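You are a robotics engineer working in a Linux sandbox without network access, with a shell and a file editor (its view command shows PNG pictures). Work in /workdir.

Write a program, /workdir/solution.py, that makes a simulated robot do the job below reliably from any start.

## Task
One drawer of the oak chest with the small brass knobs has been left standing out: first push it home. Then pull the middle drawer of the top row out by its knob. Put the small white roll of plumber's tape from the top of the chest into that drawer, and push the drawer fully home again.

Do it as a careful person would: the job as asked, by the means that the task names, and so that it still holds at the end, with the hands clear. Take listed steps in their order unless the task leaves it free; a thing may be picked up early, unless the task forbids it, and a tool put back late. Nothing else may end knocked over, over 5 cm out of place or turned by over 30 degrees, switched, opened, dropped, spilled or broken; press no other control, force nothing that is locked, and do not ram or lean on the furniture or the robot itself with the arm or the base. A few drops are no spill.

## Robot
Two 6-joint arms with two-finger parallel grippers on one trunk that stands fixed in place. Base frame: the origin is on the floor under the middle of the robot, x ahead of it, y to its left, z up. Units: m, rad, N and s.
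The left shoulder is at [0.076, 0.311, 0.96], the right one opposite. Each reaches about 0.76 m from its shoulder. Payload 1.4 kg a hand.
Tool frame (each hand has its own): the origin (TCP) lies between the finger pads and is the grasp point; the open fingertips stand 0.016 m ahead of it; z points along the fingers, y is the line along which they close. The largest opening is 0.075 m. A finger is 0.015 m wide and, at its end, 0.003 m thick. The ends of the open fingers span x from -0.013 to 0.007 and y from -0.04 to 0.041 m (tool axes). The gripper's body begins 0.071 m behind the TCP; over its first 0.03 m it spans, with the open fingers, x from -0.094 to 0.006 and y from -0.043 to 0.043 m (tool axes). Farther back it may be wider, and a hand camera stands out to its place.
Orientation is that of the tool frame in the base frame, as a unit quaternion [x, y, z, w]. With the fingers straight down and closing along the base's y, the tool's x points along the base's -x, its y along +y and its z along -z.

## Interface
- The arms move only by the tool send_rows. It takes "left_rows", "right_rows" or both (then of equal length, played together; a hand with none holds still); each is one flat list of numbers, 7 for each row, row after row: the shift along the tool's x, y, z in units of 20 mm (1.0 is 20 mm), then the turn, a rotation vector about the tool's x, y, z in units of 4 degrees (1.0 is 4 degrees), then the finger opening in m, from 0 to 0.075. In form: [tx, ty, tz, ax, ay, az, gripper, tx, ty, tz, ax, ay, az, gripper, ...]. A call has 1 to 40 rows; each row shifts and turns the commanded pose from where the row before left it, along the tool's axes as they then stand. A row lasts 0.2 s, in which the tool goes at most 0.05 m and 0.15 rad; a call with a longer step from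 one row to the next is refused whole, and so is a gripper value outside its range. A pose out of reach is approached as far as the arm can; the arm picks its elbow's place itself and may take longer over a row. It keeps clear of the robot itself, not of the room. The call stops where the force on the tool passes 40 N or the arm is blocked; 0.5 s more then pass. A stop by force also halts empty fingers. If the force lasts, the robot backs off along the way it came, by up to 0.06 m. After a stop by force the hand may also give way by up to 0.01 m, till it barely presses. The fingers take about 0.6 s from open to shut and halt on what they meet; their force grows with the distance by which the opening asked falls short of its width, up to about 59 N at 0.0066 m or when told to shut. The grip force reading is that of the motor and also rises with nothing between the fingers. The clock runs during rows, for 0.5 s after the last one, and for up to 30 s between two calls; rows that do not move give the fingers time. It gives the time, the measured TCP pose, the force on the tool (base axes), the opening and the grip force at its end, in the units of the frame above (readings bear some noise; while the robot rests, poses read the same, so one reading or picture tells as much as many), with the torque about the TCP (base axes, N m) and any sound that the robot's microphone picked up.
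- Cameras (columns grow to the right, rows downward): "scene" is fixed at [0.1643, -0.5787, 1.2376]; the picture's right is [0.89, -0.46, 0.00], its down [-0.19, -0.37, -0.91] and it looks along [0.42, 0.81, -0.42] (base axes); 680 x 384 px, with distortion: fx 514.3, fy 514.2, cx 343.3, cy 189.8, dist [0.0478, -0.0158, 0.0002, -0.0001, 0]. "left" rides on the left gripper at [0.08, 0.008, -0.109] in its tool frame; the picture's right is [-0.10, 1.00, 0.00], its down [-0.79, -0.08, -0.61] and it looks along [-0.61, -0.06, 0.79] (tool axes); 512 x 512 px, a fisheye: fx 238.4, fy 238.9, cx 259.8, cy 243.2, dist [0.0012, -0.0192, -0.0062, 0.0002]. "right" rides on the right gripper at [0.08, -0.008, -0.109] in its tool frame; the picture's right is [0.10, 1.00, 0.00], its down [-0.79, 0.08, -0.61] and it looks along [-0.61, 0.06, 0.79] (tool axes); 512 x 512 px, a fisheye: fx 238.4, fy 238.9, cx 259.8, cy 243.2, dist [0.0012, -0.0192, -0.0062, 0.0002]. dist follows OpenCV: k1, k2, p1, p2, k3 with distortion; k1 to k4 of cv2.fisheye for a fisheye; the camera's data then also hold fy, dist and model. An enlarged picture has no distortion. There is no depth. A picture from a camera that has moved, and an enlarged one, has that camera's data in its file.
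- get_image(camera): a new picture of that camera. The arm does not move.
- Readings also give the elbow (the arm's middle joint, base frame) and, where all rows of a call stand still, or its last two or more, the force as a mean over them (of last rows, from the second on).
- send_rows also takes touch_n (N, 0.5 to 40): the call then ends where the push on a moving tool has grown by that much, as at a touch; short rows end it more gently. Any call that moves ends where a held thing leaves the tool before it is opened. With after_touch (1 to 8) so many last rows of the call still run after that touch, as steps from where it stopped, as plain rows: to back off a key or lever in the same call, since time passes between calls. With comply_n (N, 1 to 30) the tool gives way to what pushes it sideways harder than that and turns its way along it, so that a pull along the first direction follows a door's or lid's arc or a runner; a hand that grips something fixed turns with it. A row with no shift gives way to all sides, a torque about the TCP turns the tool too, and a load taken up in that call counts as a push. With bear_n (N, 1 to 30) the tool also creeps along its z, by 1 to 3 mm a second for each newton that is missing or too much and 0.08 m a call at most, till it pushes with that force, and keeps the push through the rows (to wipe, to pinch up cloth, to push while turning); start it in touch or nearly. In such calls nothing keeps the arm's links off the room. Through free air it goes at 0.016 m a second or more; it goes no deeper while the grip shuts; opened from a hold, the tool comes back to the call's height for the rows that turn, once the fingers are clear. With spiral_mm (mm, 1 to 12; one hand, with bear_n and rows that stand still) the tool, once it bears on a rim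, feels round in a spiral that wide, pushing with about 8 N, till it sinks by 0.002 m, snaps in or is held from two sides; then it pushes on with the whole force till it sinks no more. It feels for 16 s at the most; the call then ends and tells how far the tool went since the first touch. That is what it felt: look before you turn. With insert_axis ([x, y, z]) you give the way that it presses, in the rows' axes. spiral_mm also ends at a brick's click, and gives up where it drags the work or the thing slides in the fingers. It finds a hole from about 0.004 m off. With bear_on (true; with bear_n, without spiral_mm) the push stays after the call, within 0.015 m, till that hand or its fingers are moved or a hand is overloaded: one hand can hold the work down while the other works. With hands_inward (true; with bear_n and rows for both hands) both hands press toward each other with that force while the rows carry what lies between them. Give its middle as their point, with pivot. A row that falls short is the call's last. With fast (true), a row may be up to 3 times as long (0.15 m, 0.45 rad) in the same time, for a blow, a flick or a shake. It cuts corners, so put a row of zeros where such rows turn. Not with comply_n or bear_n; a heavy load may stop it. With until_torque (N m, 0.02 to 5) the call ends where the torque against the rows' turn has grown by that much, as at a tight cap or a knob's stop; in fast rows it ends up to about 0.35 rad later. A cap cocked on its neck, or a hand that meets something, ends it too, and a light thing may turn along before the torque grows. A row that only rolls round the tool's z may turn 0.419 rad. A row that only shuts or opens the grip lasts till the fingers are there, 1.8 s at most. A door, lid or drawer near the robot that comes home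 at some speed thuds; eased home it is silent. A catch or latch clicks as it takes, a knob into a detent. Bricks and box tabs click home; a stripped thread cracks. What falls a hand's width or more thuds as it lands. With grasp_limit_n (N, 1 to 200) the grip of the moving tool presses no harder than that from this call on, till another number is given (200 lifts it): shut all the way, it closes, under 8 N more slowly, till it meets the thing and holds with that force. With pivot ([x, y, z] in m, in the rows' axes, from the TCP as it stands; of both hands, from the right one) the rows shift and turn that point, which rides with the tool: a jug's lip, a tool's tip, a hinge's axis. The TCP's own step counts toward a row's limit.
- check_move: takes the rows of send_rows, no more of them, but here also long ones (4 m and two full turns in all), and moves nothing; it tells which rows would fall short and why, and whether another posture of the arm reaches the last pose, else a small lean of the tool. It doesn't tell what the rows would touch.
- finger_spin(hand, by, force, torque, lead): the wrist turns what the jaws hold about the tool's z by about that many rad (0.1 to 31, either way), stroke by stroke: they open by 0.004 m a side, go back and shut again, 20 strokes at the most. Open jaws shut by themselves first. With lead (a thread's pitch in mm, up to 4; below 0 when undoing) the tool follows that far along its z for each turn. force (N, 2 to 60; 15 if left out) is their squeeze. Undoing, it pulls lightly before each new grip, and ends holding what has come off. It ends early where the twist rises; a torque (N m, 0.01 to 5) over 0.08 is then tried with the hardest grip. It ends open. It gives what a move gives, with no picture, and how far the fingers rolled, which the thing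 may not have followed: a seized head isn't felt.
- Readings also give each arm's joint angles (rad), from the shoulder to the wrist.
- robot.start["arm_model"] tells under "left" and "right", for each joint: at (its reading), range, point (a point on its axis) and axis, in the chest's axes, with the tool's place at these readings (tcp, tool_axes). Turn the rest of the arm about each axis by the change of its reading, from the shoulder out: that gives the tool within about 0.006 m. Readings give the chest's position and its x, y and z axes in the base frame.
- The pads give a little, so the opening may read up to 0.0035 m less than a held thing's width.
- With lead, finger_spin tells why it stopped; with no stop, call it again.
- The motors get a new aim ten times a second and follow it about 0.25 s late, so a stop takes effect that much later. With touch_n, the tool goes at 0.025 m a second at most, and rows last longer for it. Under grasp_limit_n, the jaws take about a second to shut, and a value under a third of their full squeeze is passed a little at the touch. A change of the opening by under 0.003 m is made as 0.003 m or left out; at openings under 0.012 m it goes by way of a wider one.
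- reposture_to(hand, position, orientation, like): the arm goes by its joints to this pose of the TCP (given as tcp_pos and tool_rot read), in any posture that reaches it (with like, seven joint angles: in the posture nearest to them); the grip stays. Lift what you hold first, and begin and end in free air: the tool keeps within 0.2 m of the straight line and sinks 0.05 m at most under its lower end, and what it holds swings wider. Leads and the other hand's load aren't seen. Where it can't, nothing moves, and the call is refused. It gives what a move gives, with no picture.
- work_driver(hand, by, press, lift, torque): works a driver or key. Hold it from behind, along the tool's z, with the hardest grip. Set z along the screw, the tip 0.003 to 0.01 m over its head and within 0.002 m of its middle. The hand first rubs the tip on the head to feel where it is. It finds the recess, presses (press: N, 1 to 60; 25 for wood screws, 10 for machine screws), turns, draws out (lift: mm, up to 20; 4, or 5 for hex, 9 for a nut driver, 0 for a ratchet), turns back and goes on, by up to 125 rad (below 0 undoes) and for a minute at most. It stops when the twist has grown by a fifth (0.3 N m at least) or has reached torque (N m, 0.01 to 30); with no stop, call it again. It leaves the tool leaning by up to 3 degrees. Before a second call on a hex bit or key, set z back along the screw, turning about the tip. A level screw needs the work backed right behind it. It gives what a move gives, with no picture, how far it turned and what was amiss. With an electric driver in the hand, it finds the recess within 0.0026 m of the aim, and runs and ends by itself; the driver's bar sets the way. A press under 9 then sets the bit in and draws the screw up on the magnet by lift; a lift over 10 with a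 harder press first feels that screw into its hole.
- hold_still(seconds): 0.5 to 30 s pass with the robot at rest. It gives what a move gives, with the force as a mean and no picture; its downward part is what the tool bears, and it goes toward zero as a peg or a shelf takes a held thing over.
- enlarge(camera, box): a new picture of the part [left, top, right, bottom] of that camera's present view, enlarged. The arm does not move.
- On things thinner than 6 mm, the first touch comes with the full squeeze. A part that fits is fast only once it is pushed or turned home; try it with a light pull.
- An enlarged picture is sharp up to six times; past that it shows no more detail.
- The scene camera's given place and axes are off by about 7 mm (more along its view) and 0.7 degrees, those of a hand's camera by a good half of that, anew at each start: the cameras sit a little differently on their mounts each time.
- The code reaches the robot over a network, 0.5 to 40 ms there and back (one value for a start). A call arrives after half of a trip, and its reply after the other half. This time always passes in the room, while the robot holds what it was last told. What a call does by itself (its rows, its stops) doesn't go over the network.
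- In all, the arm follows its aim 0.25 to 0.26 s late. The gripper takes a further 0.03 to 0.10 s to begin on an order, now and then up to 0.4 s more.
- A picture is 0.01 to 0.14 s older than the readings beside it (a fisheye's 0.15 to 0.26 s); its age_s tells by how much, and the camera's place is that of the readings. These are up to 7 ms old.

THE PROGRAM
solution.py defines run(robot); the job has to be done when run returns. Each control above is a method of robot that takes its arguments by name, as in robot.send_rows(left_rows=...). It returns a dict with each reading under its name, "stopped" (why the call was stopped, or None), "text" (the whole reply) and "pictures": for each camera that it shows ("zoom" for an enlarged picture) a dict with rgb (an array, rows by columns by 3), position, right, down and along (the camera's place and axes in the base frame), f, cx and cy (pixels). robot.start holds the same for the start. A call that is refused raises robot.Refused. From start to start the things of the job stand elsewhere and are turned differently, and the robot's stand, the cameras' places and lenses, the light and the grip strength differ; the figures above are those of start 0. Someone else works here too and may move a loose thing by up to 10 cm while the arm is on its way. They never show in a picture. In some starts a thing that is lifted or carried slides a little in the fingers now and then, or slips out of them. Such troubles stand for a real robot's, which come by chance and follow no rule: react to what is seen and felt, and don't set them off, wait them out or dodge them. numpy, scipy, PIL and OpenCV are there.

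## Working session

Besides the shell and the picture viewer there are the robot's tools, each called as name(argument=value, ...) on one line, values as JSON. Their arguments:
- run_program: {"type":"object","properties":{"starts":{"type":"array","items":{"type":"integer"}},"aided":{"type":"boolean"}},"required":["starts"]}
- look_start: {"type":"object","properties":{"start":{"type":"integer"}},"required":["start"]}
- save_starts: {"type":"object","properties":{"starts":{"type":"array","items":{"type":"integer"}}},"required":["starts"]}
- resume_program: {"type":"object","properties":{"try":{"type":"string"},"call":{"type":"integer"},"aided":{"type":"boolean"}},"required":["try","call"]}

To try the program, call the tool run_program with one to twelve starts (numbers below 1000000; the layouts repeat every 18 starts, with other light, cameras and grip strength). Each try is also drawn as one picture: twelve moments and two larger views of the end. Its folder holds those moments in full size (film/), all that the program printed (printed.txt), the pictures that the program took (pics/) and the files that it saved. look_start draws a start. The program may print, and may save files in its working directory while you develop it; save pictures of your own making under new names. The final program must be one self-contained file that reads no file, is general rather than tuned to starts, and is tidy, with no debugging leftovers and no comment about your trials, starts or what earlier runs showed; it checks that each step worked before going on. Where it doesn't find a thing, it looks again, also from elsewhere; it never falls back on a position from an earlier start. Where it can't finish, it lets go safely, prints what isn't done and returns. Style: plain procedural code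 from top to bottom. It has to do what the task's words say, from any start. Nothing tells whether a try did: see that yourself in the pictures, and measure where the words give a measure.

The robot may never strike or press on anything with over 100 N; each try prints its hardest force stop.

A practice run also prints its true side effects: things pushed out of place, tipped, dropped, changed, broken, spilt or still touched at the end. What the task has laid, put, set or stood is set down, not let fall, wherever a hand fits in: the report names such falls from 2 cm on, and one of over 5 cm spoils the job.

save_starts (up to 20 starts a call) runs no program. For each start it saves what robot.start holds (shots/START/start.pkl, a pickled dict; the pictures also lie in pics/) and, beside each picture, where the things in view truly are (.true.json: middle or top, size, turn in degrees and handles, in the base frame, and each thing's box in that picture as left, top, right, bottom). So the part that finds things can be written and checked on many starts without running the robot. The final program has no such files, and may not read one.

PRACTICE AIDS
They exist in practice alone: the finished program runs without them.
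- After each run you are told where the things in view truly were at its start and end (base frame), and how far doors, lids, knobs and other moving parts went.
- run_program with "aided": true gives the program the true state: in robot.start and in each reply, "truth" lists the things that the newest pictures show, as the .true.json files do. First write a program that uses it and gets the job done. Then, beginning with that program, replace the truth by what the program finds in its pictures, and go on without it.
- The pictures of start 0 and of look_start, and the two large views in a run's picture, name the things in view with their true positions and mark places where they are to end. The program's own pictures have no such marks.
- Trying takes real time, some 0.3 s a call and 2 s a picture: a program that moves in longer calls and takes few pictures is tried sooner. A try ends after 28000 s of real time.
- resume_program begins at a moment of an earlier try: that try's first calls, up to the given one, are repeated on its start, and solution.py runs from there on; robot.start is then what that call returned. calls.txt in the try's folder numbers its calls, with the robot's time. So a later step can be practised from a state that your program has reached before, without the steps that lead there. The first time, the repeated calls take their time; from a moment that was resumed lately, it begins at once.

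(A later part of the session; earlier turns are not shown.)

```bash
cd /workdir; cat src/e_plan.py src/g_drawers.py
```

```text
# ---------------------------------------------------------------- the arm's model

def grid(*ranges):
    return [values.ravel() for values in np.meshgrid(*ranges, indexing="ij")]


def attitudes(heading, tilt, roll=0.0, lean=0.0):
    """Tool axes (degrees): fingers down, rolled, tilted forward, leant sideways, turned to a heading."""
    angles = np.column_stack(np.broadcast_arrays(heading, lean, -np.asarray(tilt), -np.asarray(roll)))
    return Rotation.from_euler("ZXY", angles[:, :3], degrees=True).as_matrix() \
        @ Rotation.from_euler("z", angles[:, 3:], degrees=True).as_matrix() @ FINGERS_DOWN


def poses(axes, places, tool_point=(0, 0, 0)):
    """Tool poses with these axes that bring a point of the tool to these places."""
    result = np.tile(np.eye(4), (len(axes), 1, 1))
    result[:, :3, :3], result[:, :3, 3] = axes, places - axes @ np.asarray(tool_point, float)
    return result


def line(start, end, step=0.01, turn_step=0.05):
    """Evenly spaced poses from one pose to another, without the first."""
    shift, vector = end[:3, 3] - start[:3, 3], turn_vector(start[:3, :3].T @ end[:3, :3])
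    count = max(1, int(np.ceil(max(np.linalg.norm(shift) / step, np.linalg.norm(vector) / turn_step) - 1e-6)))
    parts = np.arange(1, count + 1)[:, None] / count
    return poses(start[:3, :3] @ Rotation.from_rotvec(parts * vector).as_matrix(), start[:3, 3] + parts * shift)


def chain(*balls):
    """Balls (x, y, z, radius) strung closely enough to stand for a bar through the given ones."""
    result = [np.array(balls[:1], float)]
    for a, b in zip(np.array(balls[:-1]), np.array(balls[1:])):
        count = int(np.ceil(np.linalg.norm((b - a)[:3]) / max(0.013, min(a[3], b[3]))))
        result.append(np.linspace(a, b, count + 1)[1:])
    return np.vstack(result)


def hand_balls(hand, opening):
    side = 0.008 if hand == "left" else -0.008
    balls = [chain([-0.044, 0, -0.1, 0.03], [-0.044, 0, -0.18, 0.03]),
             chain([-0.01, 0, -0.123, 0.005], [0.068, side, -0.121, 0.005]), [[0.085, side, -0.118, 0.016]]]
    for sign in (1, -1):
        edge = [(-0.086, -0.062, 0.009), (-0.05, -0.04, 0.006), (-0.025, -0.008, 0.003), (-0.006, 0.014, 0.002),
                (0.005, 0.014, 0.002), (0.002, -0.015, 0.005), (-0.003, -0.052, 0.011), (-0.003, -0.065, 0.011)]
        balls.append(chain(*[[x, sign * (opening / 2 + radius), z, radius] for x, z, radius in edge]))
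        balls.append(np.linspace([-0.003, sign * 0.034, -0.079, 0.011], [-0.085, sign * 0.034, -0.079, 0.011], 5))
    return np.vstack(balls + [[[-0.003, 0, -0.077, 0.011], [-0.085, 0, -0.08, 0.012]]])


def circle(count):
    angles = np.linspace(0, 2 * np.pi, count, endpoint=False)
    return np.column_stack([np.cos(angles), np.sin(angles), 0 * angles])


def tape_balls(tape):
    if tape is None:
        return np.empty((0, 4))
    return np.column_stack([carry(tape, HOLE_RADIUS * circle(8)), [0.008] * 8])


def arm_posture(hand, tools):
    """For tool poses in the base frame: the joints' least distance from their ends (rad), their places and axes."""
    axes, base = tools[:, :3, :3], ARM_BASE[hand]
    wrist = tools[:, :3, 3] + axes @ WRIST_IN_TOOL
    outward = unit((wrist - base) * [1, 1, 0])
    across = np.cross(Z, outward)
    swing = np.sum(axes[:, :, 2] * across, 1)
    link = unit(axes[:, :, 2] - swing[:, None] * across)
    hinge = np.cross(across, link)
    roll = np.arccos(np.clip(np.sum(hinge * axes[:, :, 0], 1), -1, 1))
    shoulder, joint = base + SHOULDER_OFFSET * outward, wrist - WRIST_LINK * link
    ahead, above = np.sum((joint - shoulder) * outward, 1), joint[:, 2] - base[2]
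    cosine = (ahead ** 2 + above ** 2 - UPPER_ARM ** 2 - FOREARM ** 2) / (2 * UPPER_ARM * FOREARM)
    bend = np.arccos(np.clip(cosine, -1, 1))
    lift = np.arctan2(ahead, above) - np.arctan2(FOREARM * np.sin(bend), UPPER_ARM + FOREARM * np.cos(bend))
    pitch = np.pi - np.arctan2(np.sum(link * outward, 1), -link[:, 2]) - lift - bend - FOREARM_BEND
    slack = np.min([np.where(cosine < 1, 0.5 * (bend - 0.2), 0.9 - cosine), 2.8 - bend, 2.05 - lift, 1.2 + lift,
                    1.535 - np.abs(pitch), 1.25 - np.abs(np.arcsin(np.clip(swing, -1, 1))), 2.055 - roll,
                    1.7 - np.abs(np.arctan2(outward[:, 1], outward[:, 0])),
                    5 * (np.sum((wrist - base) * outward, 1) - 0.1)], axis=0)
    elbow = shoulder + UPPER_ARM * (np.sin(lift)[:, None] * outward + np.cos(lift)[:, None] * Z)
    return slack, np.stack(np.broadcast_arrays(base, shoulder, elbow, joint, wrist, wrist), 1), \
        np.stack(np.broadcast_arrays(Z, across, across, across, hinge, axes[:, :, 2]), 1)


def arm_balls(places, axes):
    _, shoulder, elbow, joint, wrist, _ = places.transpose(1, 0, 2)
    return np.concatenate([np.linspace(shoulder, elbow, 7)[2:-1], np.linspace(elbow, joint, 7),
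                           [(joint + wrist) / 2, wrist - 0.06 * axes[:, 4]]]).transpose(1, 0, 2)


def box_gaps(points, boxes):
    gaps = np.full(points.shape[:-1], np.inf)
    for low, high in boxes:
        x, y, z = (np.maximum(low[k] - points[..., k], points[..., k] - high[k]) for k in range(3))
        outside = np.sqrt(np.maximum(x, 0) ** 2 + np.maximum(y, 0) ** 2 + np.maximum(z, 0) ** 2)
        gaps = np.minimum(gaps, outside + np.minimum(np.maximum(np.maximum(x, y), z), 0))
    return gaps


def read_tool(job, hand):
    reading = job["reading"]
    return pose(Rotation.from_quat(reading[hand + "_tool_rot"]).as_matrix(), reading[hand + "_tcp_pos"])


def tool_now(job, hand):
    """Where the tool truly is in the chest's frame, as far as the last look tells."""
    return np.linalg.inv(job["chest"]) @ read_tool(job, hand) @ job[hand]["error"]


def as_read(job, hand, tools):
    """The readings that go with these true poses of the tool."""
    return job["chest"] @ tools @ np.linalg.inv(job[hand]["error"])


def other(hand):
    return HANDS[1 - HANDS.index(hand)]


def with_out(job, drawer, out):
    return dict(job, out=np.where(np.arange(len(DRAWERS)) == drawer, out, job["out"]))


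def chest_boxes(job):
    boxes = [FURNITURE]
    for drawer, out in enumerate(job["out"]):
        if drawer < 6 or out > 0.01:
            boxes.append(DRAWER_FRONT + DRAWER_AT[drawer] - out * X)
        if out > 0.01:
            boxes.append(DRAWER_BODY + DRAWER_AT[drawer] - out * X)
    return np.concatenate(boxes)


def rest_pose(hand):
    side = np.sign(ARM_BASE[hand][1])
    return poses(attitudes([30 * side], 15), ARM_BASE[hand] + [0.22, 0.13 * side, 0.07])[0]


def robot_boxes(job, hand):
    """The stand, and a box each round the other hand and its arm, which will have made room if it is at work now."""
    tool = rest_pose(other(hand)) if job["busy"] == other(hand) else read_tool(job, other(hand))
    parts = carry(tool, hand_balls(other(hand), OPEN)[:, :3]), arm_balls(*arm_posture(other(hand), tool[None])[1:])[0]
    return np.concatenate([STAND, [[points.min(0) - 0.035, points.max(0) + 0.035] for points in parts]])


def clearance(job, hand, tools, opening, touching=False):
    """For tool poses in the chest's frame: the least gap to anything (m) and the joints' slack (rad).

    With touching, the fingers' ends may come right up to things."""
    reads = as_read(job, hand, tools)
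    slack, places, axes = arm_posture(hand, reads)
    gaps, valid = np.full(len(tools), -1.0), slack > -0.1
    arm, balls = arm_balls(places[valid], axes[valid]), np.vstack([hand_balls(hand, opening), tape_balls(job[hand]["load"])])
    radii = np.r_[balls[:, 3] - touching * 0.02 * np.clip((balls[:, 2] + 0.035) / 0.05, 0, 1), [0.036] * arm.shape[1]]
    by_chest, by_base = (balls[:, :3] @ frames[valid, :3, :3].transpose(0, 2, 1) + frames[valid, None, :3, 3]
                         for frames in (tools, reads))
    near = np.minimum(box_gaps(np.hstack([by_chest, local(job["chest"], arm)]), chest_boxes(job)),
                      box_gaps(np.hstack([by_base, arm]), robot_boxes(job, hand)))
    gaps[valid] = (near - radii).min(1, initial=1.0)
    return gaps, slack


def ease(hand, stages, opening, touching=True):
    """How well each of many moves goes, up to about 1; under 0 it does not go.

    A stage is a state of the job, with the tool's pose in that state for each of the moves."""
    gaps, slack = np.ones((2, len(stages[0][1])))
    for job, tools in stages:
        going = (gaps > 0) & (slack > 0)
        more_gaps, more_slack = clearance(job, hand, tools[going], opening, touching)
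        gaps[going], slack[going] = np.minimum(gaps[going], more_gaps), np.minimum(slack[going], more_slack)
    room, play = np.minimum((gaps - 0.002) / 0.018, 1), np.minimum((slack - 0.02) / 0.15, 1)
    return np.minimum(room, play) * (0.8 + 0.2 * np.clip(np.maximum(room, play), 0, 1))


def pose_distance(first, second):
    """All distances between two sets of poses; a turn counts by the arc of a point 0.12 m out."""
    cosine = (np.einsum("aij,bij->ab", first[:, :3, :3], second[:, :3, :3]) - 1) / 2
    return np.hypot(np.linalg.norm(first[:, None, :3, 3] - second[:, :3, 3], axis=2),
                    0.12 * np.arccos(np.clip(cosine, -1, 1)))


def over_chest(job, hand, tools):
    """Whether the hand's load, if any, is low over the chest's top or the open drawer."""
    if job[hand]["load"] is None:
        return True
    x, y, z = (tools @ job[hand]["load"])[:, :3, 3].T
    return (z < TOP_Z + 2 * HOVER) & ((x > TOP_FRONT + 0.01) | ((np.abs(y) < 0.065) & (x > 0.06 - job["out"][MIDDLE])))


def find_route(job, hand, goal, opening):
    """Poses to go through to the goal, well clear of everything except near the route's two ends."""
    ends = np.array([tool_now(job, hand), goal])
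    end_gaps, end_slack = clearance(job, hand, ends, opening)

    def free(tools):
        gaps, slack = clearance(job, hand, tools, opening)
        away = pose_distance(tools, ends)
        return (gaps > (end_gaps - 0.003 + 0.12 * away).min(1, initial=margin)) \
            & (slack > (end_slack - 0.02 + 0.2 * away).min(1, initial=2 * margin)) \
            & (over_chest(job, hand, tools) | (away.min(1) < 0.025))

    random = np.random.default_rng(0)
    straight = np.concatenate([ends, ends, line(*ends, 0.05, 0.3)])
    for margin in (0.03, 0.025, 0.02):
        scatter = random.normal(size=(800, 6)) * random.uniform(0.1, 1, (800, 1)) * np.repeat([0.12, 0.45], 3)
        nodes = np.array([nudged(straight[k % len(straight)], values) for k, values in enumerate(scatter)])
        nodes = np.concatenate([ends, nodes[free(nodes)][:100]])
        costs, cleared = pose_distance(nodes, nodes) + 0.04, set()
        for _ in range(600):
            lengths, before = dijkstra(costs, indices=0, return_predecessors=True)
            if np.isinf(lengths[1]):
                break
            route = [1]
            while route[0] != 0:
                route.insert(0, before[route[0]])
            for a, b in zip(route[:-1], route[1:]):
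                if (a, b) not in cleared and not free(line(nodes[a], nodes[b])).all():
                    costs[a, b] = costs[b, a] = np.inf
                    break
                cleared.add((a, b))
            else:
                return nodes[route[1:]]
    raise RuntimeError(f"the {hand} arm has no clear way")


# ---------------------------------------------------------------- finding the chest

def survey(job):
    """Finds the chest in the hands' pictures, and turns the hands to look again if it does not show."""
    pictures = {hand: prepare(job["reading"]["pictures"][hand]) for hand in HANDS}
    for hand in HANDS:
        job[hand]["mount"], job[hand]["mount_score"] = find_mount(pictures[hand], read_tool(job, hand), width(job, hand))
    for degrees in (0, 25, -50, 25):
        for hand in HANDS:
            if degrees:
                send(job, hand, [[0, 0, 0, 0, 0, degrees / 40]] * 10)
                pictures[hand] = take_picture(job, hand)
            camera, _ = find_chest(pictures[hand])
            if camera is not None:
                job["looks"].append((hand, read_tool(job, hand), camera))
                chest = camera_pose(pictures[hand]) @ np.linalg.inv(camera)
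                job["chest"] = pose(turn(turn_vector(chest[:3, :3]) * Z), chest[:3, 3] * [1, 1, 0])
        if job["looks"]:
            return register(job)
    raise RuntimeError("the chest is not to be seen")


def find_open_drawer(job):
    """The drawer whose label stands out from the others."""
    hand = min(HANDS, key=lambda name: np.linalg.norm(local(job["chest"], ARM_BASE[name])))
    for hand in (hand, other(hand)):
        use(job, hand)
        for picture, camera in views(job, hand, BEFORE_LABELS):
            missing = np.flatnonzero(label_support(picture, camera, job["out"]) < 0.4)
            finds = [(*find_standing_out(picture, camera, job["out"], drawer), drawer) for drawer in missing]
            out, support, drawer = max(finds, key=lambda find: find[1] * (find[0] > 0.02), default=(0, 0, None))
            if support > 0.75 and out > 0.02:
                job["out"][drawer] = out
                return drawer
    raise RuntimeError("no drawer is seen standing out")


def measure_drawer(job, hand, drawer):
    """Looks how far a drawer stands out."""
    for picture, camera in views(job, hand, label_middles(job["out"])[drawer], drawer):
        out, support = find_standing_out(picture, camera, job["out"], drawer)
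        if support > 0.6:
            _, outs = fit_labels(picture, camera, with_out(job, drawer, out)["out"], camera, np.repeat([0.002, 0.007], 3), drawer)
            job["out"][drawer] = max(outs[drawer], 0.0)
            return job["out"][drawer]
    raise RuntimeError("the drawer's label is not to be seen")


# ---------------------------------------------------------------- working the drawers

def best_hand(job, merits):
    """The hand and the move with the highest merit; the hand that is at work goes first when it is as good."""
    hand = max(HANDS, key=lambda name: merits[name].max() * (1.1 if name == job["busy"] else 1))
    return hand, merits[hand].argmax(), merits[hand].max()


def plan_push(job, drawer):
    """A hand, and its first and last pose for a push with shut fingers on the face beside the knob."""
    heading, first, last, side, height = grid(np.arange(-60, 61, 15), np.arange(20, 71, 10), np.arange(40, 71, 10),
                                              (-0.06, 0.06), (0.785, 0.805))
    stages = []
    for part in (0, 0.25, 0.5, 0.75, 1):
        out = (1 - part) * job["out"][drawer]
        places = DRAWER_AT[drawer] + np.column_stack([0 * side - out, side, height])
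        stages.append((with_out(job, drawer, out), poses(attitudes(heading, first + part * (last - first)), places, FINGER_FRONT)))
    liking = 1 - 0.002 * (np.abs(heading) + np.abs(last - first) + 0.5 * np.abs(last - 60)) - 3 * (height - 0.785)
    hand, best, merit = best_hand(job, {name: ease(name, stages, 0.0) * liking for name in HANDS})
    if merit <= 0:
        raise RuntimeError("the drawer is out of reach")
    return hand, stages[0][1][best], stages[-1][1][best]


def ease_home(job, hand, last, firmness):
    """Pushes on in slow, small steps till so many of them in a row have brought the fingers no farther."""
    stalls = 0
    for _ in range(16):
        before = (tool_now(job, hand) - last)[0, 3]
        pushed = move(job, hand, [shifted(last, (before + 0.006) * X)], 0.005)
        after = (tool_now(job, hand) - last)[0, 3]
        stalls = stalls + 1 if after - before < 0.002 and after > -0.006 else 0
        if stalls == firmness or not pushed:
            break


def push_home(job, drawer):
    for firmness in (1, 2, 3, 5):
        hand, first, last = plan_push(job, drawer)
        use(job, hand)
        job[hand]["opening"] = 0.0
        first, nearly = shifted(first, -0.008 * X), shifted(last, -0.008 * X)
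        travel(job, hand, standoff(job, hand, first, 0.0, 0.04))
        look(job, hand, drawer)
        settle(job, hand, first, within=0.005)
        job[hand]["strain"] = np.zeros(6)
        for tool in line(first, nearly, 0.05, 0.3):
            move(job, hand, [tool], 0.04)
        move(job, hand, [nearly], 0.015)
        ease_home(job, hand, last, firmness)
        job["out"][drawer] = max((last - tool_now(job, hand))[0, 3], 0.0)
        relax(job, hand)
        settle(job, hand, standoff(job, hand, tool_now(job, hand), 0.0, 0.07), 0.1, within=0.01)
        if measure_drawer(job, hand, drawer) < 0.0015:
            return
    raise RuntimeError("the drawer does not go home")


def plan_pull(job):
    """A hand, its pose on the middle drawer's knob, and how far out it can bring the drawer.

    A hand with its back to the chest needs the least room, but takes only a knob that is well clear of the top."""
    heading, tilt, lean = grid(np.arange(-180, 180, 10), np.arange(-20, 81, 5), np.arange(-45, 46, 15))
    axes = attitudes(heading, tilt, lean=lean)
    liking = 1 - 0.0004 * (0.2 * np.abs(heading) + np.abs(tilt - 60) + 0.5 * np.abs(lean)) - 0.15 * np.abs(axes[:, 0, 1])
    fit = (np.abs(axes[:, 0, 1]) < 0.35) & ((np.abs(heading) < 90) | (job["out"][MIDDLE] > 0.06))
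    axes, liking = axes[fit], liking[fit]
    places = KNOB - np.outer(0.012 * np.abs(axes[:, 0, 1]), X)
    outs = np.linspace(job["out"][MIDDLE], WIDE_OPEN, 24)
    merits, farthest = {}, {}
    for hand in HANDS:
        least, merits[hand], farthest[hand] = np.ones(len(axes)), np.zeros(len(axes)), np.zeros(len(axes))
        for out in outs:
            going = least > 0.2
            stage = with_out(job, MIDDLE, out), poses(axes[going], places[going] - out * X, FINGER_PAD)
            least[going] = np.minimum(least[going], ease(hand, [stage], KNOB_OPENING))
            merit = (least > 0.2) * (out * (0.93 + 0.07 * least) * liking) ** 5
            farthest[hand][merit > merits[hand]] = out
            merits[hand] = np.maximum(merit, merits[hand])
    hand, best, _ = best_hand(job, merits)
    return hand, poses(axes, places - outs[0] * X, FINGER_PAD)[best], farthest[hand][best]


def pull(job, hand, way):
    """Draws the gripped knob out, as far as it comes along, then takes the strain off it."""
    start, drawn, job[hand]["strain"] = tool_now(job, hand), 0.0, np.zeros(6)
    for speed in (0.05, 0.02, 0.02, 0.02, 0.02):
        pulled = move(job, hand, [shifted(start, -(way + 0.003) * X)], speed)
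        before, drawn = drawn, (start - tool_now(job, hand))[0, 3]
        if drawn > way or drawn < before + 0.0003 or not pulled:
            break
    job["out"][MIDDLE] += drawn
    relax(job, hand)


def pull_out(job):
    for _ in range(4):
        hand, grip, farthest = plan_pull(job)
        if farthest < job["out"][MIDDLE] + 0.025:
            break
        use(job, hand)
        job[hand]["opening"] = KNOB_OPENING
        travel(job, hand, standoff(job, hand, grip, KNOB_OPENING, 0.06))
        look(job, hand, MIDDLE)
        settle(job, hand, standoff(job, hand, grip, KNOB_OPENING, 0.03), within=0.004)
        settle(job, hand, grip)
        look(job, hand, MIDDLE)
        settle(job, hand, grip)
        set_fingers(job, hand, 0.0)
        if abs(width(job, hand) - KNOB_WIDTH) < 0.005:
            pull(job, hand, farthest - job["out"][MIDDLE])
        set_fingers(job, hand, KNOB_OPENING)
        settle(job, hand, standoff(job, hand, tool_now(job, hand), KNOB_OPENING, 0.06), within=0.01)
        if measure_drawer(job, hand, MIDDLE) > WIDE_OPEN - 0.025:
            break
    if job["out"][MIDDLE] < 0.11:
        raise RuntimeError("the drawer does not come out far enough")
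```

```bash
cd /workdir; cat src/h_tape.py src/d_things.py
```

```text
# ---------------------------------------------------------------- moving the tape

def look_closely(job, hand, picture, camera, place):
    """The tape's exact place from an enlarged part of the present view, or None if it is not about there."""
    column, row = project(picture, camera, place)
    half = picture["f"] * 3 * TAPE_RADIUS / np.linalg.norm(place - camera[:3, 3])
    height, breadth = picture["rgb"].shape[:2]
    box = np.clip([column - half, row - half, column + half, row + half], 0, [breadth - 1, height - 1] * 2)
    close = prepare(job["robot"].enlarge(camera=hand, box=[int(edge) for edge in box])["pictures"]["zoom"])
    camera = camera @ np.linalg.inv(camera_pose(picture)) @ camera_pose(close)
    place, _ = search_tape(close, camera, place - [0.03, 0.03, 0], place + 0.03)
    place, score = fit_tape(close, camera, place)
    return place if score > 0.5 else None


def find_tape(job, put_in):
    """The place of the tape's foot, on the chest's top or on the open drawer's floor; None if no view shows it."""
    patches = [([TOP_FRONT, -TOP_HALF_WIDTH, TOP_Z], [TOP_BACK, TOP_HALF_WIDTH]),
               ([0.04 - job["out"][MIDDLE], -0.075, FLOOR_Z], [0.05, 0.075])]
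    targets = [np.array([0.12, 0, TOP_Z]), np.array([-0.05, 0, FLOOR_Z])]
    for hand, target in itertools.product((job["busy"], other(job["busy"])), targets[::-1] if put_in else targets):
        use(job, hand)
        job[hand]["opening"] = OPEN
        for picture, camera in views(job, hand, target, MIDDLE):
            for low, high in patches:
                place, score = search_tape(picture, camera, low, high)
                place = look_closely(job, hand, picture, camera, place) if score > 0.5 else None
                if place is not None:
                    return np.array([*place[:2], low[2]])
    return None


def grasps(job, places, tilts):
    """Tool poses round the tape's outside at these places, with their tilts and each hand's ease at them."""
    heading, tilt, index = grid(np.arange(-90, 91, 10), tilts, np.arange(len(places)))
    tools = poses(attitudes(heading, tilt), places[index] + 0.001 * Z, FINGER_CORNER)
    above = poses(tools[:, :3, :3], tools[:, :3, 3] + HOVER * Z)
    return tools, tilt, {hand: ease(hand, [(job, tools), (job, above)], OPEN) for hand in HANDS}


def plan_release(job, hand, load):
    """The pose at which a hand with this load sets it on the drawer's floor, and its merit."""
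    heading, tilt, lean = grid(np.arange(-130, 131, 10), np.arange(0, 51, 5), (-10, 0, 10))
    axes = attitudes(heading, tilt, lean=lean)
    slant = np.arccos(np.clip((axes @ load[:3, 2])[:, 2], -1, 1))
    index, depth, side = grid(np.flatnonzero(slant < 0.45), np.arange(0.09, 0.131, 0.008), np.linspace(-0.04, 0.04, 5))
    axes, slant = axes[index], slant[index]
    height = FLOOR_Z + TAPE_RADIUS * np.sin(slant) + TAPE_HEIGHT / 2 * np.cos(slant)
    places = np.column_stack([depth - job["out"][MIDDLE], side, height])
    loaded = dict(job, **{hand: dict(job[hand], load=load)})
    stages = [(loaded, poses(axes, places + rise * Z, load[:3, 3])) for rise in (0.008, 0.025, 0.05, 0.08, 0.12, 0.16)]
    merit = ease(hand, stages, TAPE_OPENING, touching=False) * (1 - slant)
    return stages[0][1][merit.argmax()], merit.max()


def held(tool, place):
    return np.linalg.inv(tool) @ pose(np.eye(3), place + TAPE_HEIGHT / 2 * Z)


def plan_grasp(job, place):
    """A hand that can both take the tape and set it into the drawer, with its pose; None if neither can."""
    tools, tilt, merits = grasps(job, place[None], np.arange(10, 51, 2))
    for hand in HANDS:
        merits[hand] *= 1 - 0.02 * np.abs(tilt - 28) - 0.05 * np.abs(tools[:, 0, 1])
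        if merits[hand].max() > 0:
            merits[hand] *= np.sqrt(max(plan_release(job, hand, held(tools[merits[hand].argmax()], place))[1], 0))
    hand, best, merit = best_hand(job, merits)
    return (hand, tools[best]) if merit > 0.1 else (None, None)


def plan_drag(job, place):
    """A hand, its pose with the fingertips in the tape's hole, and the shift that brings the tape within grasp."""
    goals = np.column_stack(grid(np.arange(0.05, 0.2, 0.015), np.arange(-0.15, 0.151, 0.025), TOP_Z))
    tools, tilt, merits = grasps(job, goals, (34, 40, 46, 50))
    shifts = (tools[:, :3] @ [*FINGER_CORNER, 1] - place) * [1, 1, 0]
    liking = 1 - 0.02 * (tilt - 34) - 2 * np.linalg.norm(shifts, axis=1)
    shift = shifts[best_hand(job, {hand: merit * np.maximum(liking, 0.01) for hand, merit in merits.items()})[1]]
    heading, tilt, roll = grid(np.arange(-70, 71, 10), np.arange(30, 67, 2), np.arange(-105, 106, 15))
    axes = attitudes(heading, tilt, roll)
    tips = place + np.outer(0.0015 + np.abs(axes[:, 2, :2]) @ [0.006, 0.003], Z)
    stages = [(job, poses(axes, tips + step, FINGERTIP)) for step in (0 * Z, HOVER * Z, shift)]
    hand, best, merit = best_hand(job, {name: ease(name, stages, 0.0) * (1 - 0.01 * tilt) for name in HANDS})
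    if merit <= 0:
        raise RuntimeError("the tape is out of reach")
    return hand, stages[0][1][best], shift + 0.5 * HOLE_RADIUS * unit(shift)


def come_over(job, hand, tool, place):
    """Brings a hand to just above its pose at the tape. Gives the tape's exact place, or None if it has gone."""
    use(job, hand)
    job[hand]["opening"] = OPEN
    back = -unit(tool[:3, 2] * [1, 1, 0])
    travel(job, hand, shifted(tool, 0.06 * Z + 0.07 * back))
    seen = look_closely(job, hand, *look(job, hand, MIDDLE), place)
    if seen is not None:
        settle(job, hand, shifted(tool, seen - place + 0.03 * Z + 0.01 * back), within=0.003)
        seen = look_closely(job, hand, *look(job, hand, MIDDLE), seen)
    return seen


def drag_nearer(job, place):
    """Slides the tape along the top by its hole. The arm sags less as it draws in, so the way slopes down."""
    hand, tool, shift = plan_drag(job, place)
    seen = come_over(job, hand, shifted(tool, 0.03 * Z), place)
    if seen is not None:
        tool = shifted(tool, seen - place)
        lower = shifted(tool, -(max(seen[2] - TOP_Z, 0) + 0.002) * Z)
        set_fingers(job, hand, 0.0)
        settle(job, hand, shifted(tool, 0.02 * Z))
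        settle(job, hand, tool, 0.03)
        move(job, hand, [shifted(lower, 0.5 * shift), shifted(lower, shift)], 0.04)
        settle(job, hand, shifted(tool_now(job, hand), 0.06 * Z), within=0.01)


def holding(job, hand):
    return abs(width(job, hand) - 2 * TAPE_RADIUS) < 0.012


def take_tape(job, hand, tool, place):
    seen = come_over(job, hand, tool, place)
    if seen is None:
        return False
    tool = shifted(tool, seen - place)
    settle(job, hand, shifted(tool, 0.02 * Z), 0.03)
    settle(job, hand, tool, 0.03)
    set_fingers(job, hand, 0.0, TAPE_GRIP)
    if holding(job, hand):
        job[hand]["load"] = held(tool_now(job, hand), seen)
        settle(job, hand, shifted(tool, HOVER * Z), within=0.005)
    if not holding(job, hand):
        let_go(job, hand, OPEN)
    return job[hand]["load"] is not None


def let_go(job, hand, opening):
    """Opens the fingers and lifts them straight up, to above the chest's top."""
    set_fingers(job, hand, opening)
    job[hand]["load"] = None
    tool = tool_now(job, hand)
    for step in line(tool, shifted(tool, max(TOP_Z + 0.06 - tool[2, 3], 0) * Z), 0.04):
        move(job, hand, [step], 0.06)


def set_down(job, hand, lowest):
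    """Lowers the hand's load in small steps till it sinks no more, or is down to the lowest height."""
    tool = start = tool_now(job, hand)
    while holding(job, hand) and (tool @ job[hand]["load"])[2, 3] > lowest:
        before = tool[2, 3]
        move(job, hand, [shifted(start, (before - 0.01 - start[2, 3]) * Z)], 0.02)
        tool = tool_now(job, hand)
        if before - tool[2, 3] < 0.004:
            break


def set_into_drawer(job, hand):
    """Carries the tape low over the chest and lowers it to the drawer's floor. Tells whether it was held till there."""
    release, merit = plan_release(job, hand, job[hand]["load"])
    if merit <= 0:
        raise RuntimeError("the hand does not fit into the drawer")
    above = shifted(release, (TOP_Z + HOVER - FLOOR_Z) * Z)
    travel(job, hand, above, 0.08)
    for tool in line(above, shifted(release, 0.008 * Z), 0.04):
        if holding(job, hand):
            settle(job, hand, tool, within=0.004)
    set_down(job, hand, FLOOR_Z - 0.005)
    kept = holding(job, hand)
    if kept and miss(job, hand, release) > 0.03:
        raise RuntimeError("something keeps the tape from the drawer's floor")
    let_go(job, hand, TAPE_OPENING)
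    return kept


def put_tape_away(job):
    """Goes on till the tape is seen in the drawer, or was felt to rest on its floor and shows nowhere else."""
    put_in = False
    for _ in range(12):
        place = find_tape(job, put_in)
        if place is None and not put_in:
            raise RuntimeError("the tape is not to be seen")
        if place is None or place[2] == FLOOR_Z:
            return
        hand, tool = plan_grasp(job, place)
        if hand is None:
            drag_nearer(job, place)
        put_in = hand is not None and take_tape(job, hand, tool, place) and set_into_drawer(job, hand)
    raise RuntimeError("the tape does not get into the drawer")


# ---------------------------------------------------------------- the job

def withdraw(job):
    """Sets down what a hand still holds, and takes the hand that is at work away from the chest."""
    hand = job["busy"]
    if hand is not None:
        if job[hand]["load"] is not None:
            set_down(job, hand, FLOOR_Z - 0.005)
            let_go(job, hand, TAPE_OPENING)
        elif job[hand]["opening"] < width(job, hand) - 0.005:
            set_fingers(job, hand, KNOB_OPENING)
        park(job, hand)


def run(robot):
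    job = {"robot": robot, "reading": robot.start, "chest": np.eye(4), "out": np.zeros(len(DRAWERS)),
           "looks": [], "busy": None}
    for hand in HANDS:
        job[hand] = {"error": np.eye(4), "placed": False, "lead": np.zeros(6), "strain": np.zeros(6), "load": None,
                     "opening": OPEN}
    to_do = ["pushing the open drawer home", "pulling the middle drawer out", "putting the tape in",
             "pushing the middle drawer home"]
    try:
        survey(job)
        push_home(job, find_open_drawer(job))
        to_do.pop(0)
        pull_out(job)
        to_do.pop(0)
        put_tape_away(job)
        to_do.pop(0)
        push_home(job, MIDDLE)
    except (RuntimeError, robot.Refused) as trouble:
        print(f"Stopped, as {trouble}. Not done: {', '.join(to_do)}.")
    try:
        withdraw(job)
    except (RuntimeError, robot.Refused) as trouble:
        print(f"The hand stays where it is, as {trouble}.")


def find_standing_out(picture, camera, out, drawer):
    """How far the picture shows this drawer's label standing out, and how clearly."""
    outline, inward = label_outline()
    travels = np.arange(-0.004, TRAVEL + 0.01, 0.001)
    middles = DRAWER_AT[drawer] + LABEL_Z * Z - np.outer(travels, X)
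    points = middles[:, None] + outline
    edges, normals, strength = find_edges(picture, camera, points, inward, np.cross(inward, X), 2.5)
    offset = np.abs(np.sum((edges - project(picture, camera, points)) * normals, -1))
    support = np.mean((strength > 8) * np.clip(1.3 - 0.7 * offset, 0, 1), axis=1)
    others = (label_support(picture, camera, out) > 0.55) & (np.arange(len(DRAWERS)) != drawer)
    apart = project(picture, camera, middles)[:, None] - project(picture, camera, label_middles(out)[others])
    support[(np.linalg.norm(apart, axis=2) < 6).any(1)] = 0
    return travels[support.argmax()], support.max()


# ---------------------------------------------------------------- seeing the fingers and the tape

def outline_normals(picture, camera, points, along):
    tangents = unit(project(picture, camera, points + 1e-4 * along) - project(picture, camera, points))
    return tangents[:, ::-1] * [-1, 1]


def find_mount(picture, tool, opening):
    """The camera's true pose in the tool's frame, from the outline of the dark fingers, and how clearly that shows."""
    camera = np.linalg.inv(tool) @ camera_pose(picture)
    points, along = [], []
    for side in (1, -1):
        corners = (FINGER_OUTLINE + opening / 2 * Y) * [1, side, 1]
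        for a, b, count in zip(corners[:-1], corners[1:], (3, 7, 2, 4, 7)):
            points += list(np.linspace(a, b, count + 2)[1:-1])
            along += [side * unit(b - a)] * count
    normals = outline_normals(picture, camera, np.array(points), np.array(along))
    for step, count in ((0.0012, 12), (0.0003, 6)):
        shifts = np.column_stack(grid(*[np.arange(-count, count + 1) * step] * 3))
        pixels = project(picture, camera, points - shifts[:, None])
        rise = sample(picture["red"], pixels + normals) - sample(picture["red"], pixels - normals)
        scores = np.tanh(rise / 40).mean(1)
        camera = shifted(camera, shifts[scores.argmax()])
    return camera, scores.max()


def ring_contrast(picture, camera, places):
    """For each place of the tape's foot, how much whiter its rim is than its hole and its surroundings."""
    round_ = circle(12)
    near = (round_ @ (camera[:3, 3] - places).T).T[..., None] > 0
    tops = places[:, None] + TAPE_HEIGHT * Z
    rim, hole, outside = (project(picture, camera, points) for points in (
        tops + (TAPE_RADIUS + HOLE_RADIUS) / 2 * round_, tops + 0.5 * HOLE_RADIUS * round_,
        tops + 1.35 * TAPE_RADIUS * round_ - near * TAPE_HEIGHT * Z))
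    white = picture["blue"] - 0.4 * picture["red"]
    rise = sample(white, rim) - np.maximum(sample(white, hole), sample(white, outside))
    return np.mean(np.tanh(rise / 25) * in_view(picture, outside), axis=1)


def search_tape(picture, camera, low, high):
    """The likeliest place of the tape's foot on a level patch, and how clearly it shows there."""
    places = np.column_stack(grid(np.arange(low[0], high[0], 0.003), np.arange(low[1], high[1], 0.003), low[2]))
    scores = ring_contrast(picture, camera, places)
    return places[scores.argmax()], scores.max()


def fit_tape(picture, camera, place):
    """Refines the tape's place on its edges, which gives its distance by its size, and tells how well they fit."""
    round_ = circle(48)
    foot = round_[round_ @ (camera[:3, 3] - place) > 2 * TAPE_RADIUS]
    outline = np.vstack([TAPE_RADIUS * round_ + TAPE_HEIGHT * Z, HOLE_RADIUS * round_ + TAPE_HEIGHT * Z,
                         TAPE_RADIUS * foot])
    wider_hole, along = np.vstack([0 * round_, round_, 0 * foot]), np.cross(np.vstack([round_, -round_, foot]), Z)
    pale = picture["blue"] / (picture["red"] + 10)
    tape, millimetre = pose(np.eye(3), place), 0.001 * picture["f"] / np.linalg.norm(place - camera[:3, 3])
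    for reach in (4, 4, 3, 2, 1.5):
        normals = outline_normals(picture, camera, carry(tape, outline), along)
        across = project(picture, camera, carry(tape, outline))[:, None] \
            + millimetre * np.linspace(-reach, reach, 41)[:, None] * normals[:, None]
        rise = sample(pale, across + millimetre / 2 * normals[:, None]) \
            - sample(pale, across - millimetre / 2 * normals[:, None])
        edges, found = across[np.arange(len(outline)), rise.argmax(1)], rise.max(1) > 0.05

        def misfit(v):
            pixels = project(picture, camera, carry(nudged(tape, v), outline + v[6] * wider_hole))
            return np.sum((pixels - edges) * normals, 1)[found] / millimetre

        values = robust_fit(misfit, lambda v: v / [0.02, 0.02, 0.02, 0.1, 0.1, 0.001, 0.001], 7, 0.1 * reach + 0.1)
        score = np.sum(np.abs(misfit(values)) < 0.6) / len(outline)
        tape = nudged(tape, values)
    return tape[:3, 3], score
```

```bash
cd /workdir; cat src/c_chest.py; cat dev/build.sh dev/dbg.sh dev/show.sh dev/brief.sh; ls dev; cat runs/018_start61/debug.txt | head -80
```

```text
# ---------------------------------------------------------------- seeing the chest

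def prepare(picture):
    """Adds the colour maps that the searches use."""
    red, green, blue = np.moveaxis(cv2.GaussianBlur(picture["rgb"].astype(np.float32), (0, 0), 0.7), 2, 0)
    wood = (red - blue > 0.3 * red + 3) & (red > 0.98 * green) & (green > blue)
    return dict(picture, red=red, green=green, blue=blue, wood=wood.astype(np.float32), white=blue - 0.7 * red)


def white_spots(picture):
    """Middles of the pale patches that have wood all round them."""
    wood, blue = picture["wood"], picture["blue"]
    nearby = cv2.GaussianBlur(wood, (0, 0), 8)
    wood_blue = cv2.GaussianBlur(blue * wood, (0, 0), 8) / (nearby + 1e-4)
    pale = ((blue > 1.5 * wood_blue + 12) & (nearby > 0.005)).astype(np.uint8)
    pale = cv2.morphologyEx(pale, cv2.MORPH_CLOSE, np.ones((3, 3), np.uint8))
    count, numbers, boxes, _ = cv2.connectedComponentsWithStats(pale)
    spots = []
    for number in range(1, count):
        left, top, width, height, area = boxes[number]
        if not 12 <= area <= 12000:
            continue
        window = np.s_[max(top - 4, 0):top + height + 4, max(left - 4, 0):left + width + 4]
        patch = (numbers[window] == number).astype(np.uint8)
        cv2.fillConvexPoly(patch, cv2.convexHull(cv2.findNonZero(patch)), 1)
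        rim = cv2.dilate(patch, np.ones((7, 7), np.uint8)) > cv2.dilate(patch, np.ones((3, 3), np.uint8))
        if rim.any() and wood[window][rim].mean() > 0.8:
            rows, columns = np.nonzero(patch)
            spots.append([columns.mean() + window[1].start, rows.mean() + window[0].start, len(rows)])
    spots.sort(key=lambda spot: -spot[2])
    return np.array(spots[:40]).reshape(-1, 3)[:, :2]


def label_middles(out):
    return DRAWER_AT + LABEL_Z * Z - np.outer(out, X)


def label_outline():
    """Points on a label's edge, from its middle, and the inward direction at each."""
    half_y, half_z = LABEL_HALF
    points = [[0, along * half_y, side * half_z] for side in (1, -1) for along in (-0.8, -0.4, 0.4, 0.8)]
    points += [[0, side * half_y, along * half_z] for side in (1, -1) for along in (-0.5, 0, 0.5)]
    return np.array(points), np.array([-Z] * 4 + [Z] * 4 + [-Y] * 3 + [Y] * 3)


def find_edges(picture, camera, points, inward, along, reach):
    """Looks across each edge point for the step from wood to white: its pixel, normal and strength."""
    pixels = project(picture, camera, points)
    tangent = unit(project(picture, camera, points + 1e-4 * along) - pixels)
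    normals = tangent[..., ::-1] * [1, -1]
    normals *= np.sign(np.sum(normals * (project(picture, camera, points + 1e-4 * inward) - pixels), -1))[..., None]
    steps = np.arange(-reach - 1.5, reach + 1.6, 0.5)
    profile = sample(picture["white"], pixels[..., None, :] + steps[:, None] * normals[..., None, :])
    rise = profile[..., 4:] - profile[..., :-4]
    best = rise[..., 1:-1].argmax(-1)[..., None] + 1
    before, peak, after = (np.take_along_axis(rise, best + k, -1)[..., 0] for k in (-1, 0, 1))
    offset = steps[2:-2][best[..., 0]] + 0.25 * np.clip((after - before) / (2 * peak - before - after + 1e-6), -1, 1)
    edges = pixels + offset[..., None] * normals
    good = in_view(picture, edges) & (peak >= before) & (peak >= after)
    good &= sample(picture["wood"], edges - 2.5 * normals) > 0.5
    good &= sample(picture["blue"], edges + 1.5 * normals) > sample(picture["blue"], edges - 2 * normals) + 10
    return edges, normals, np.where(good, peak, 0.0)


def label_edges(picture, camera, out, reach):
    outline, inward = label_outline()
    points = label_middles(out)[:, None] + outline
    edges, normals, strength = find_edges(picture, camera, points, inward, np.cross(inward, X), reach)
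    return edges, normals, strength > 8, np.sum((edges - project(picture, camera, points)) * normals, -1)


def label_support(picture, camera, out):
    """For each drawer, the share of its label's outline that the picture shows in the expected place."""
    _, _, found, offset = label_edges(picture, camera, out, 2.5)
    return np.mean(found & (np.abs(offset) < 1.3), axis=1)


def match_spots(directions, camera, out, gate):
    """Pairs labels with spots that lie within the gate (rad) of them; also scores the pairing."""
    apart = np.linalg.norm(unit(local(camera, label_middles(out)))[:, None] - directions, axis=2)
    nearest = np.minimum(apart.min(0, initial=gate), apart.min(1, initial=gate)[:, None])
    labels, spots = np.nonzero(apart == nearest)
    return labels, spots, np.sum(1 - 0.5 * apart[labels, spots] / gate)


def fit_spots(directions, camera, out, expected, spread):
    for gate in (0.04, 0.03, 0.02):
        labels, spots, _ = match_spots(directions, camera, out, gate)
        middles = label_middles(out)[labels]
        camera = nudged(camera, robust_fit(
            lambda v: (unit(local(nudged(camera, v), middles)) - directions[spots]).ravel(),
            lambda v: pose_miss(nudged(camera, v), expected, spread), 6, 0.005, rounds=3))
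    return camera


def fit_labels(picture, camera, out, expected, spread, loose=None):
    """Refines the camera's pose on the labels' edges, and how far the loose drawer stands out."""
    outline, _ = label_outline()
    sliding = np.arange(len(DRAWERS)) == loose
    for reach in (4, 2.5, 2.5):
        edges, normals, found, _ = label_edges(picture, camera, out, reach)
        found &= found.mean(1, keepdims=True) > 0.4

        def misfit(v):
            points = label_middles(out + v[6] * sliding)[:, None] + outline
            return np.sum((project(picture, nudged(camera, v), points[found]) - edges[found]) * normals[found], -1) + v[7]

        values = robust_fit(misfit, lambda v: np.r_[pose_miss(nudged(camera, v), expected, spread),
                                                    v[6] / 0.01, v[7] / 0.3], 8, 0.5)
        camera, out = nudged(camera, values), out + values[6] * sliding
    return camera, out


def guess_cameras(directions, read):
    """Camera poses in the chest's frame, from three spots taken as neighbouring labels."""
    level = directions @ read[:3, :3].T
    usable = np.flatnonzero(directions[:, 2] > 0.3)
    flat = directions[:, :2] / directions[:, 2:]
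    for a in usable:
        apart = np.linalg.norm(level - level[a], axis=1)
        sideways = level @ unit(np.cross(Z, level[a]))
        order = [i for i in usable[np.argsort(apart[usable])] if i != a]
        below = [i for i in order if level[i, 2] < level[a, 2] and abs(sideways[i]) < 0.35 * apart[i]][:2]
        beside = [i for i in order if abs(sideways[i]) > 0.08][:7]
        for b, c in itertools.product(below, beside):
            corners = np.array([0 * Z, -ROW_PITCH * Z, np.sign(sideways[c]) * COLUMN_PITCH * Y])
            _, turns, shifts = cv2.solveP3P(corners, flat[[a, b, c]], np.eye(3), None, cv2.SOLVEPNP_AP3P)
            for vector, shift in zip(turns, shifts):
                if not np.isfinite(vector).all() or not np.isfinite(shift).all():
                    continue
                camera = np.linalg.inv(pose(turn(vector), shift.ravel()))
                row = np.round((camera[2, 3] + LABEL_Z - read[2, 3]) / ROW_PITCH)
                if 0 <= row <= 4 and camera[0, 3] < 0 and camera[2, :3] @ read[2, :3] > np.cos(0.2):
                    for column in (-1, 0, 1):
                        yield shifted(camera, [0, column * COLUMN_PITCH, LABEL_Z - row * ROW_PITCH])


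def find_chest(picture):
    """The camera's pose in the chest's frame and its score, from a picture that shows all three columns."""
    read, shut = camera_pose(picture), np.zeros(len(DRAWERS))
    directions = rays(picture, white_spots(picture))
    guesses = sorted(guess_cameras(directions, read), key=lambda c: -match_spots(directions, c, shut, 0.03)[2])
    best, tried = (None, 0.0), []
    for camera in guesses[:60]:
        if len(tried) == 10 or any(np.linalg.norm(camera[:3, 3] - place) < 0.03 for place in tried):
            continue
        tried.append(camera[:3, 3])
        yaw = turn_vector(camera[:3, :3] @ read[:3, :3].T)[2]
        expected = pose(turn(yaw * Z) @ read[:3, :3], [camera[0, 3], camera[1, 3], read[2, 3]])
        spread = np.array([1, 1, 0.008, 0.05, 0.05, 1])
        camera = fit_spots(directions, camera, shut, expected, spread)
        camera, _ = fit_labels(picture, camera, shut, expected, spread)
        support = label_support(picture, camera, shut)
        clear = (support > 0.55).reshape(6, 3)
        upright = abs(camera[2, 3] - read[2, 3]) < 0.035 and camera[2, :3] @ read[2, :3] > np.cos(0.17)
        score = support[support > 0.55].sum()
        if upright and clear.any(0).all() and clear.sum() >= 7 and score > best[1]:
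            best = camera, score
    return best
cd /workdir; cat src/[a-z]_*.py > dev/sol.py
cd /workdir; sh dev/build.sh; cat dev/sol.py dev/debug.py > solution.py
# compact view of a debug log
python - "$@" <<'P'
import sys,re
t=open(sys.argv[1]+'/debug.txt').read()
t=re.sub(r'\s*\n\s+miss',' miss',t); t=re.sub(r'\n\s+look (left|right)',' look',t); t=re.sub(r'  -> (search|fit)_tape.*\n','',t)
t=re.sub(r' +',' ',t).replace('[ ','[').replace(' ]',']').replace(' rows','')
print(t)
P
for d in "$@"; do echo "#### $d"; cat $d/printed.txt; sh /workdir/dev/show.sh $d | grep -E "^==|->|look|heard" | grep -v "== travel\|plan_release\|plan_push" | sed -e 's/<[^>]*>//g' -e 's/miss.*//' | cut -c1-110; done
a.png
b.png
brief.sh
build.sh
cams.pkl
dbg.sh
debug.py
det1.py
e1.py
e2.py
e3.py
e4.py
ed.py
err.pkl
h.png
kin0.py
lib0.py
mk.py
mkprobe.py
ov.py
probe.py
probe2.py
rp.py
sc0.png
sc1.png
sc2.png
show.sh
sol.py
sol_old.py
startcams.pkl
t1.py
t10.py
t11.py
t12.py
t13.py
t14.py
t15.py
t16.py
t17.py
t18.py
t19.py
t2.py
t20.py
t21.py
t22.py
t23.py
t24.py
t25.py
t26.py
t27.py
t28.py
t29.out
t29.pkl
t29.py
t3.py
t30.py
t31.out
t31.pkl
t31.py
t32.py
t33.py
t34.py
t35.py
t36.py
t37.py
t38.py
t39.py
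t4.py
t40.py
t5.py
t6.py
t7.py
t8.py
t9.py
zooms.py
start 
== travel  right <[-757.1 -443.9 1026.6] h-79 t13 r-1>
  #1 3.1 r 8 rows <[-754.1 -439.  1023.8] h-79 t13 r-1> w75.0 F[ 1.3  0.1 -1.3]  
        miss [ 3.1  4.9 -2.8  0.2 -0.   0.3] slack 0.26
  #2 4.3 r 1 rows <[-757.4 -444.4 1028.3] h-79 t13 r-1> w75.0 F[-1.9  2.  -2.7]  
        miss [-0.2 -0.5  1.7 -0.1 -0.4  0.3] slack 0.25
== travel  left <[-205.2   -0.4  968.9] h-0 t30 r0>
  #3 7.1 l 9 rows <[-204.6    0.5  970. ] h-0 t30 r0> w75.0 F[0.  1.2 1.1]  
        miss [ 0.7  0.9  1.1  0.1  0.4 -0.4] slack 0.50
  #4 get_image 
     look left labels 15 used [-33.   24.4   3.6  -3.6  -1.5   5.8]
  #5 get_image 
     look left labels 15 used [-0.1  0.1 -0.  -0.  -0.   0. ]
  -> find_open_drawer 0
== push_home  0
  -> plan_push left <[-134.8  285.5  784.8] h-30 t70 r0> <[-14.8 285.5 784.8] h-30 t70 r0>
== travel  left <[-160.1  305.5  814.8] h-30 t70 r0>
  #6 9.5 l 14 rows <[-212.1  121.9  948. ] h-7 t40 r-6> w0.0 F[ 3.3 -0.8  2.7]  ["left hand out of reach, approached as far as the arm can: row 4 (row 4: the arm would meet the robot's body; short by 0.014 m and 0.035 rad)"]
        miss [ -52.  -183.6  133.2    4.5   30.2   20.6] slack 0.24
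  #7 10.4 l 10 rows <[-212.1  122.   948. ] h-7 t40 r-6> w0.0 F[ 1.4 -0.7  2. ]  ["left hand out of reach, approached as far as the arm can: row 1 (row 1: the arm would meet the robot's body; short by 0.031 m and 0.087 rad)"]
        miss [ -51.9 -183.5  133.2    4.5   30.2   20.6] slack 0.24
  #8 11.3 l 10 rows <[-212.1  121.9  948. ] h-7 t40 r-6> w0.0 F[ 1.5 -0.9  1.9]  ["left hand out of reach, approached as far as the arm can: row 1 (row 1: the arm would meet the robot's body; short by 0.031 m and 0.087 rad)"]
        miss [ -52.  -183.6  133.2    4.5   30.2   20.6] slack 0.24
== travel  left <[-148.3  157.8 1037.1] h-12 t18 r-2>
  #9 13.1 l 4 rows <[-151.1  162.1 1028.9] h-13 t18 r-1> w0.0 F[-0.8 -2.4 -1.9]  
        miss [-2.8  4.3 -8.1  0.5 -0.9 -0.5] slack 0.29
  #10 14.3 l 1 rows <[-148.1  156.3 1038.3] h-12 t18 r-2> w0.0 F[-3.1 -0.6 -2.2]  
        miss [ 0.2 -1.5  1.2 -0.2  0.1 -0.1] slack 0.24
```

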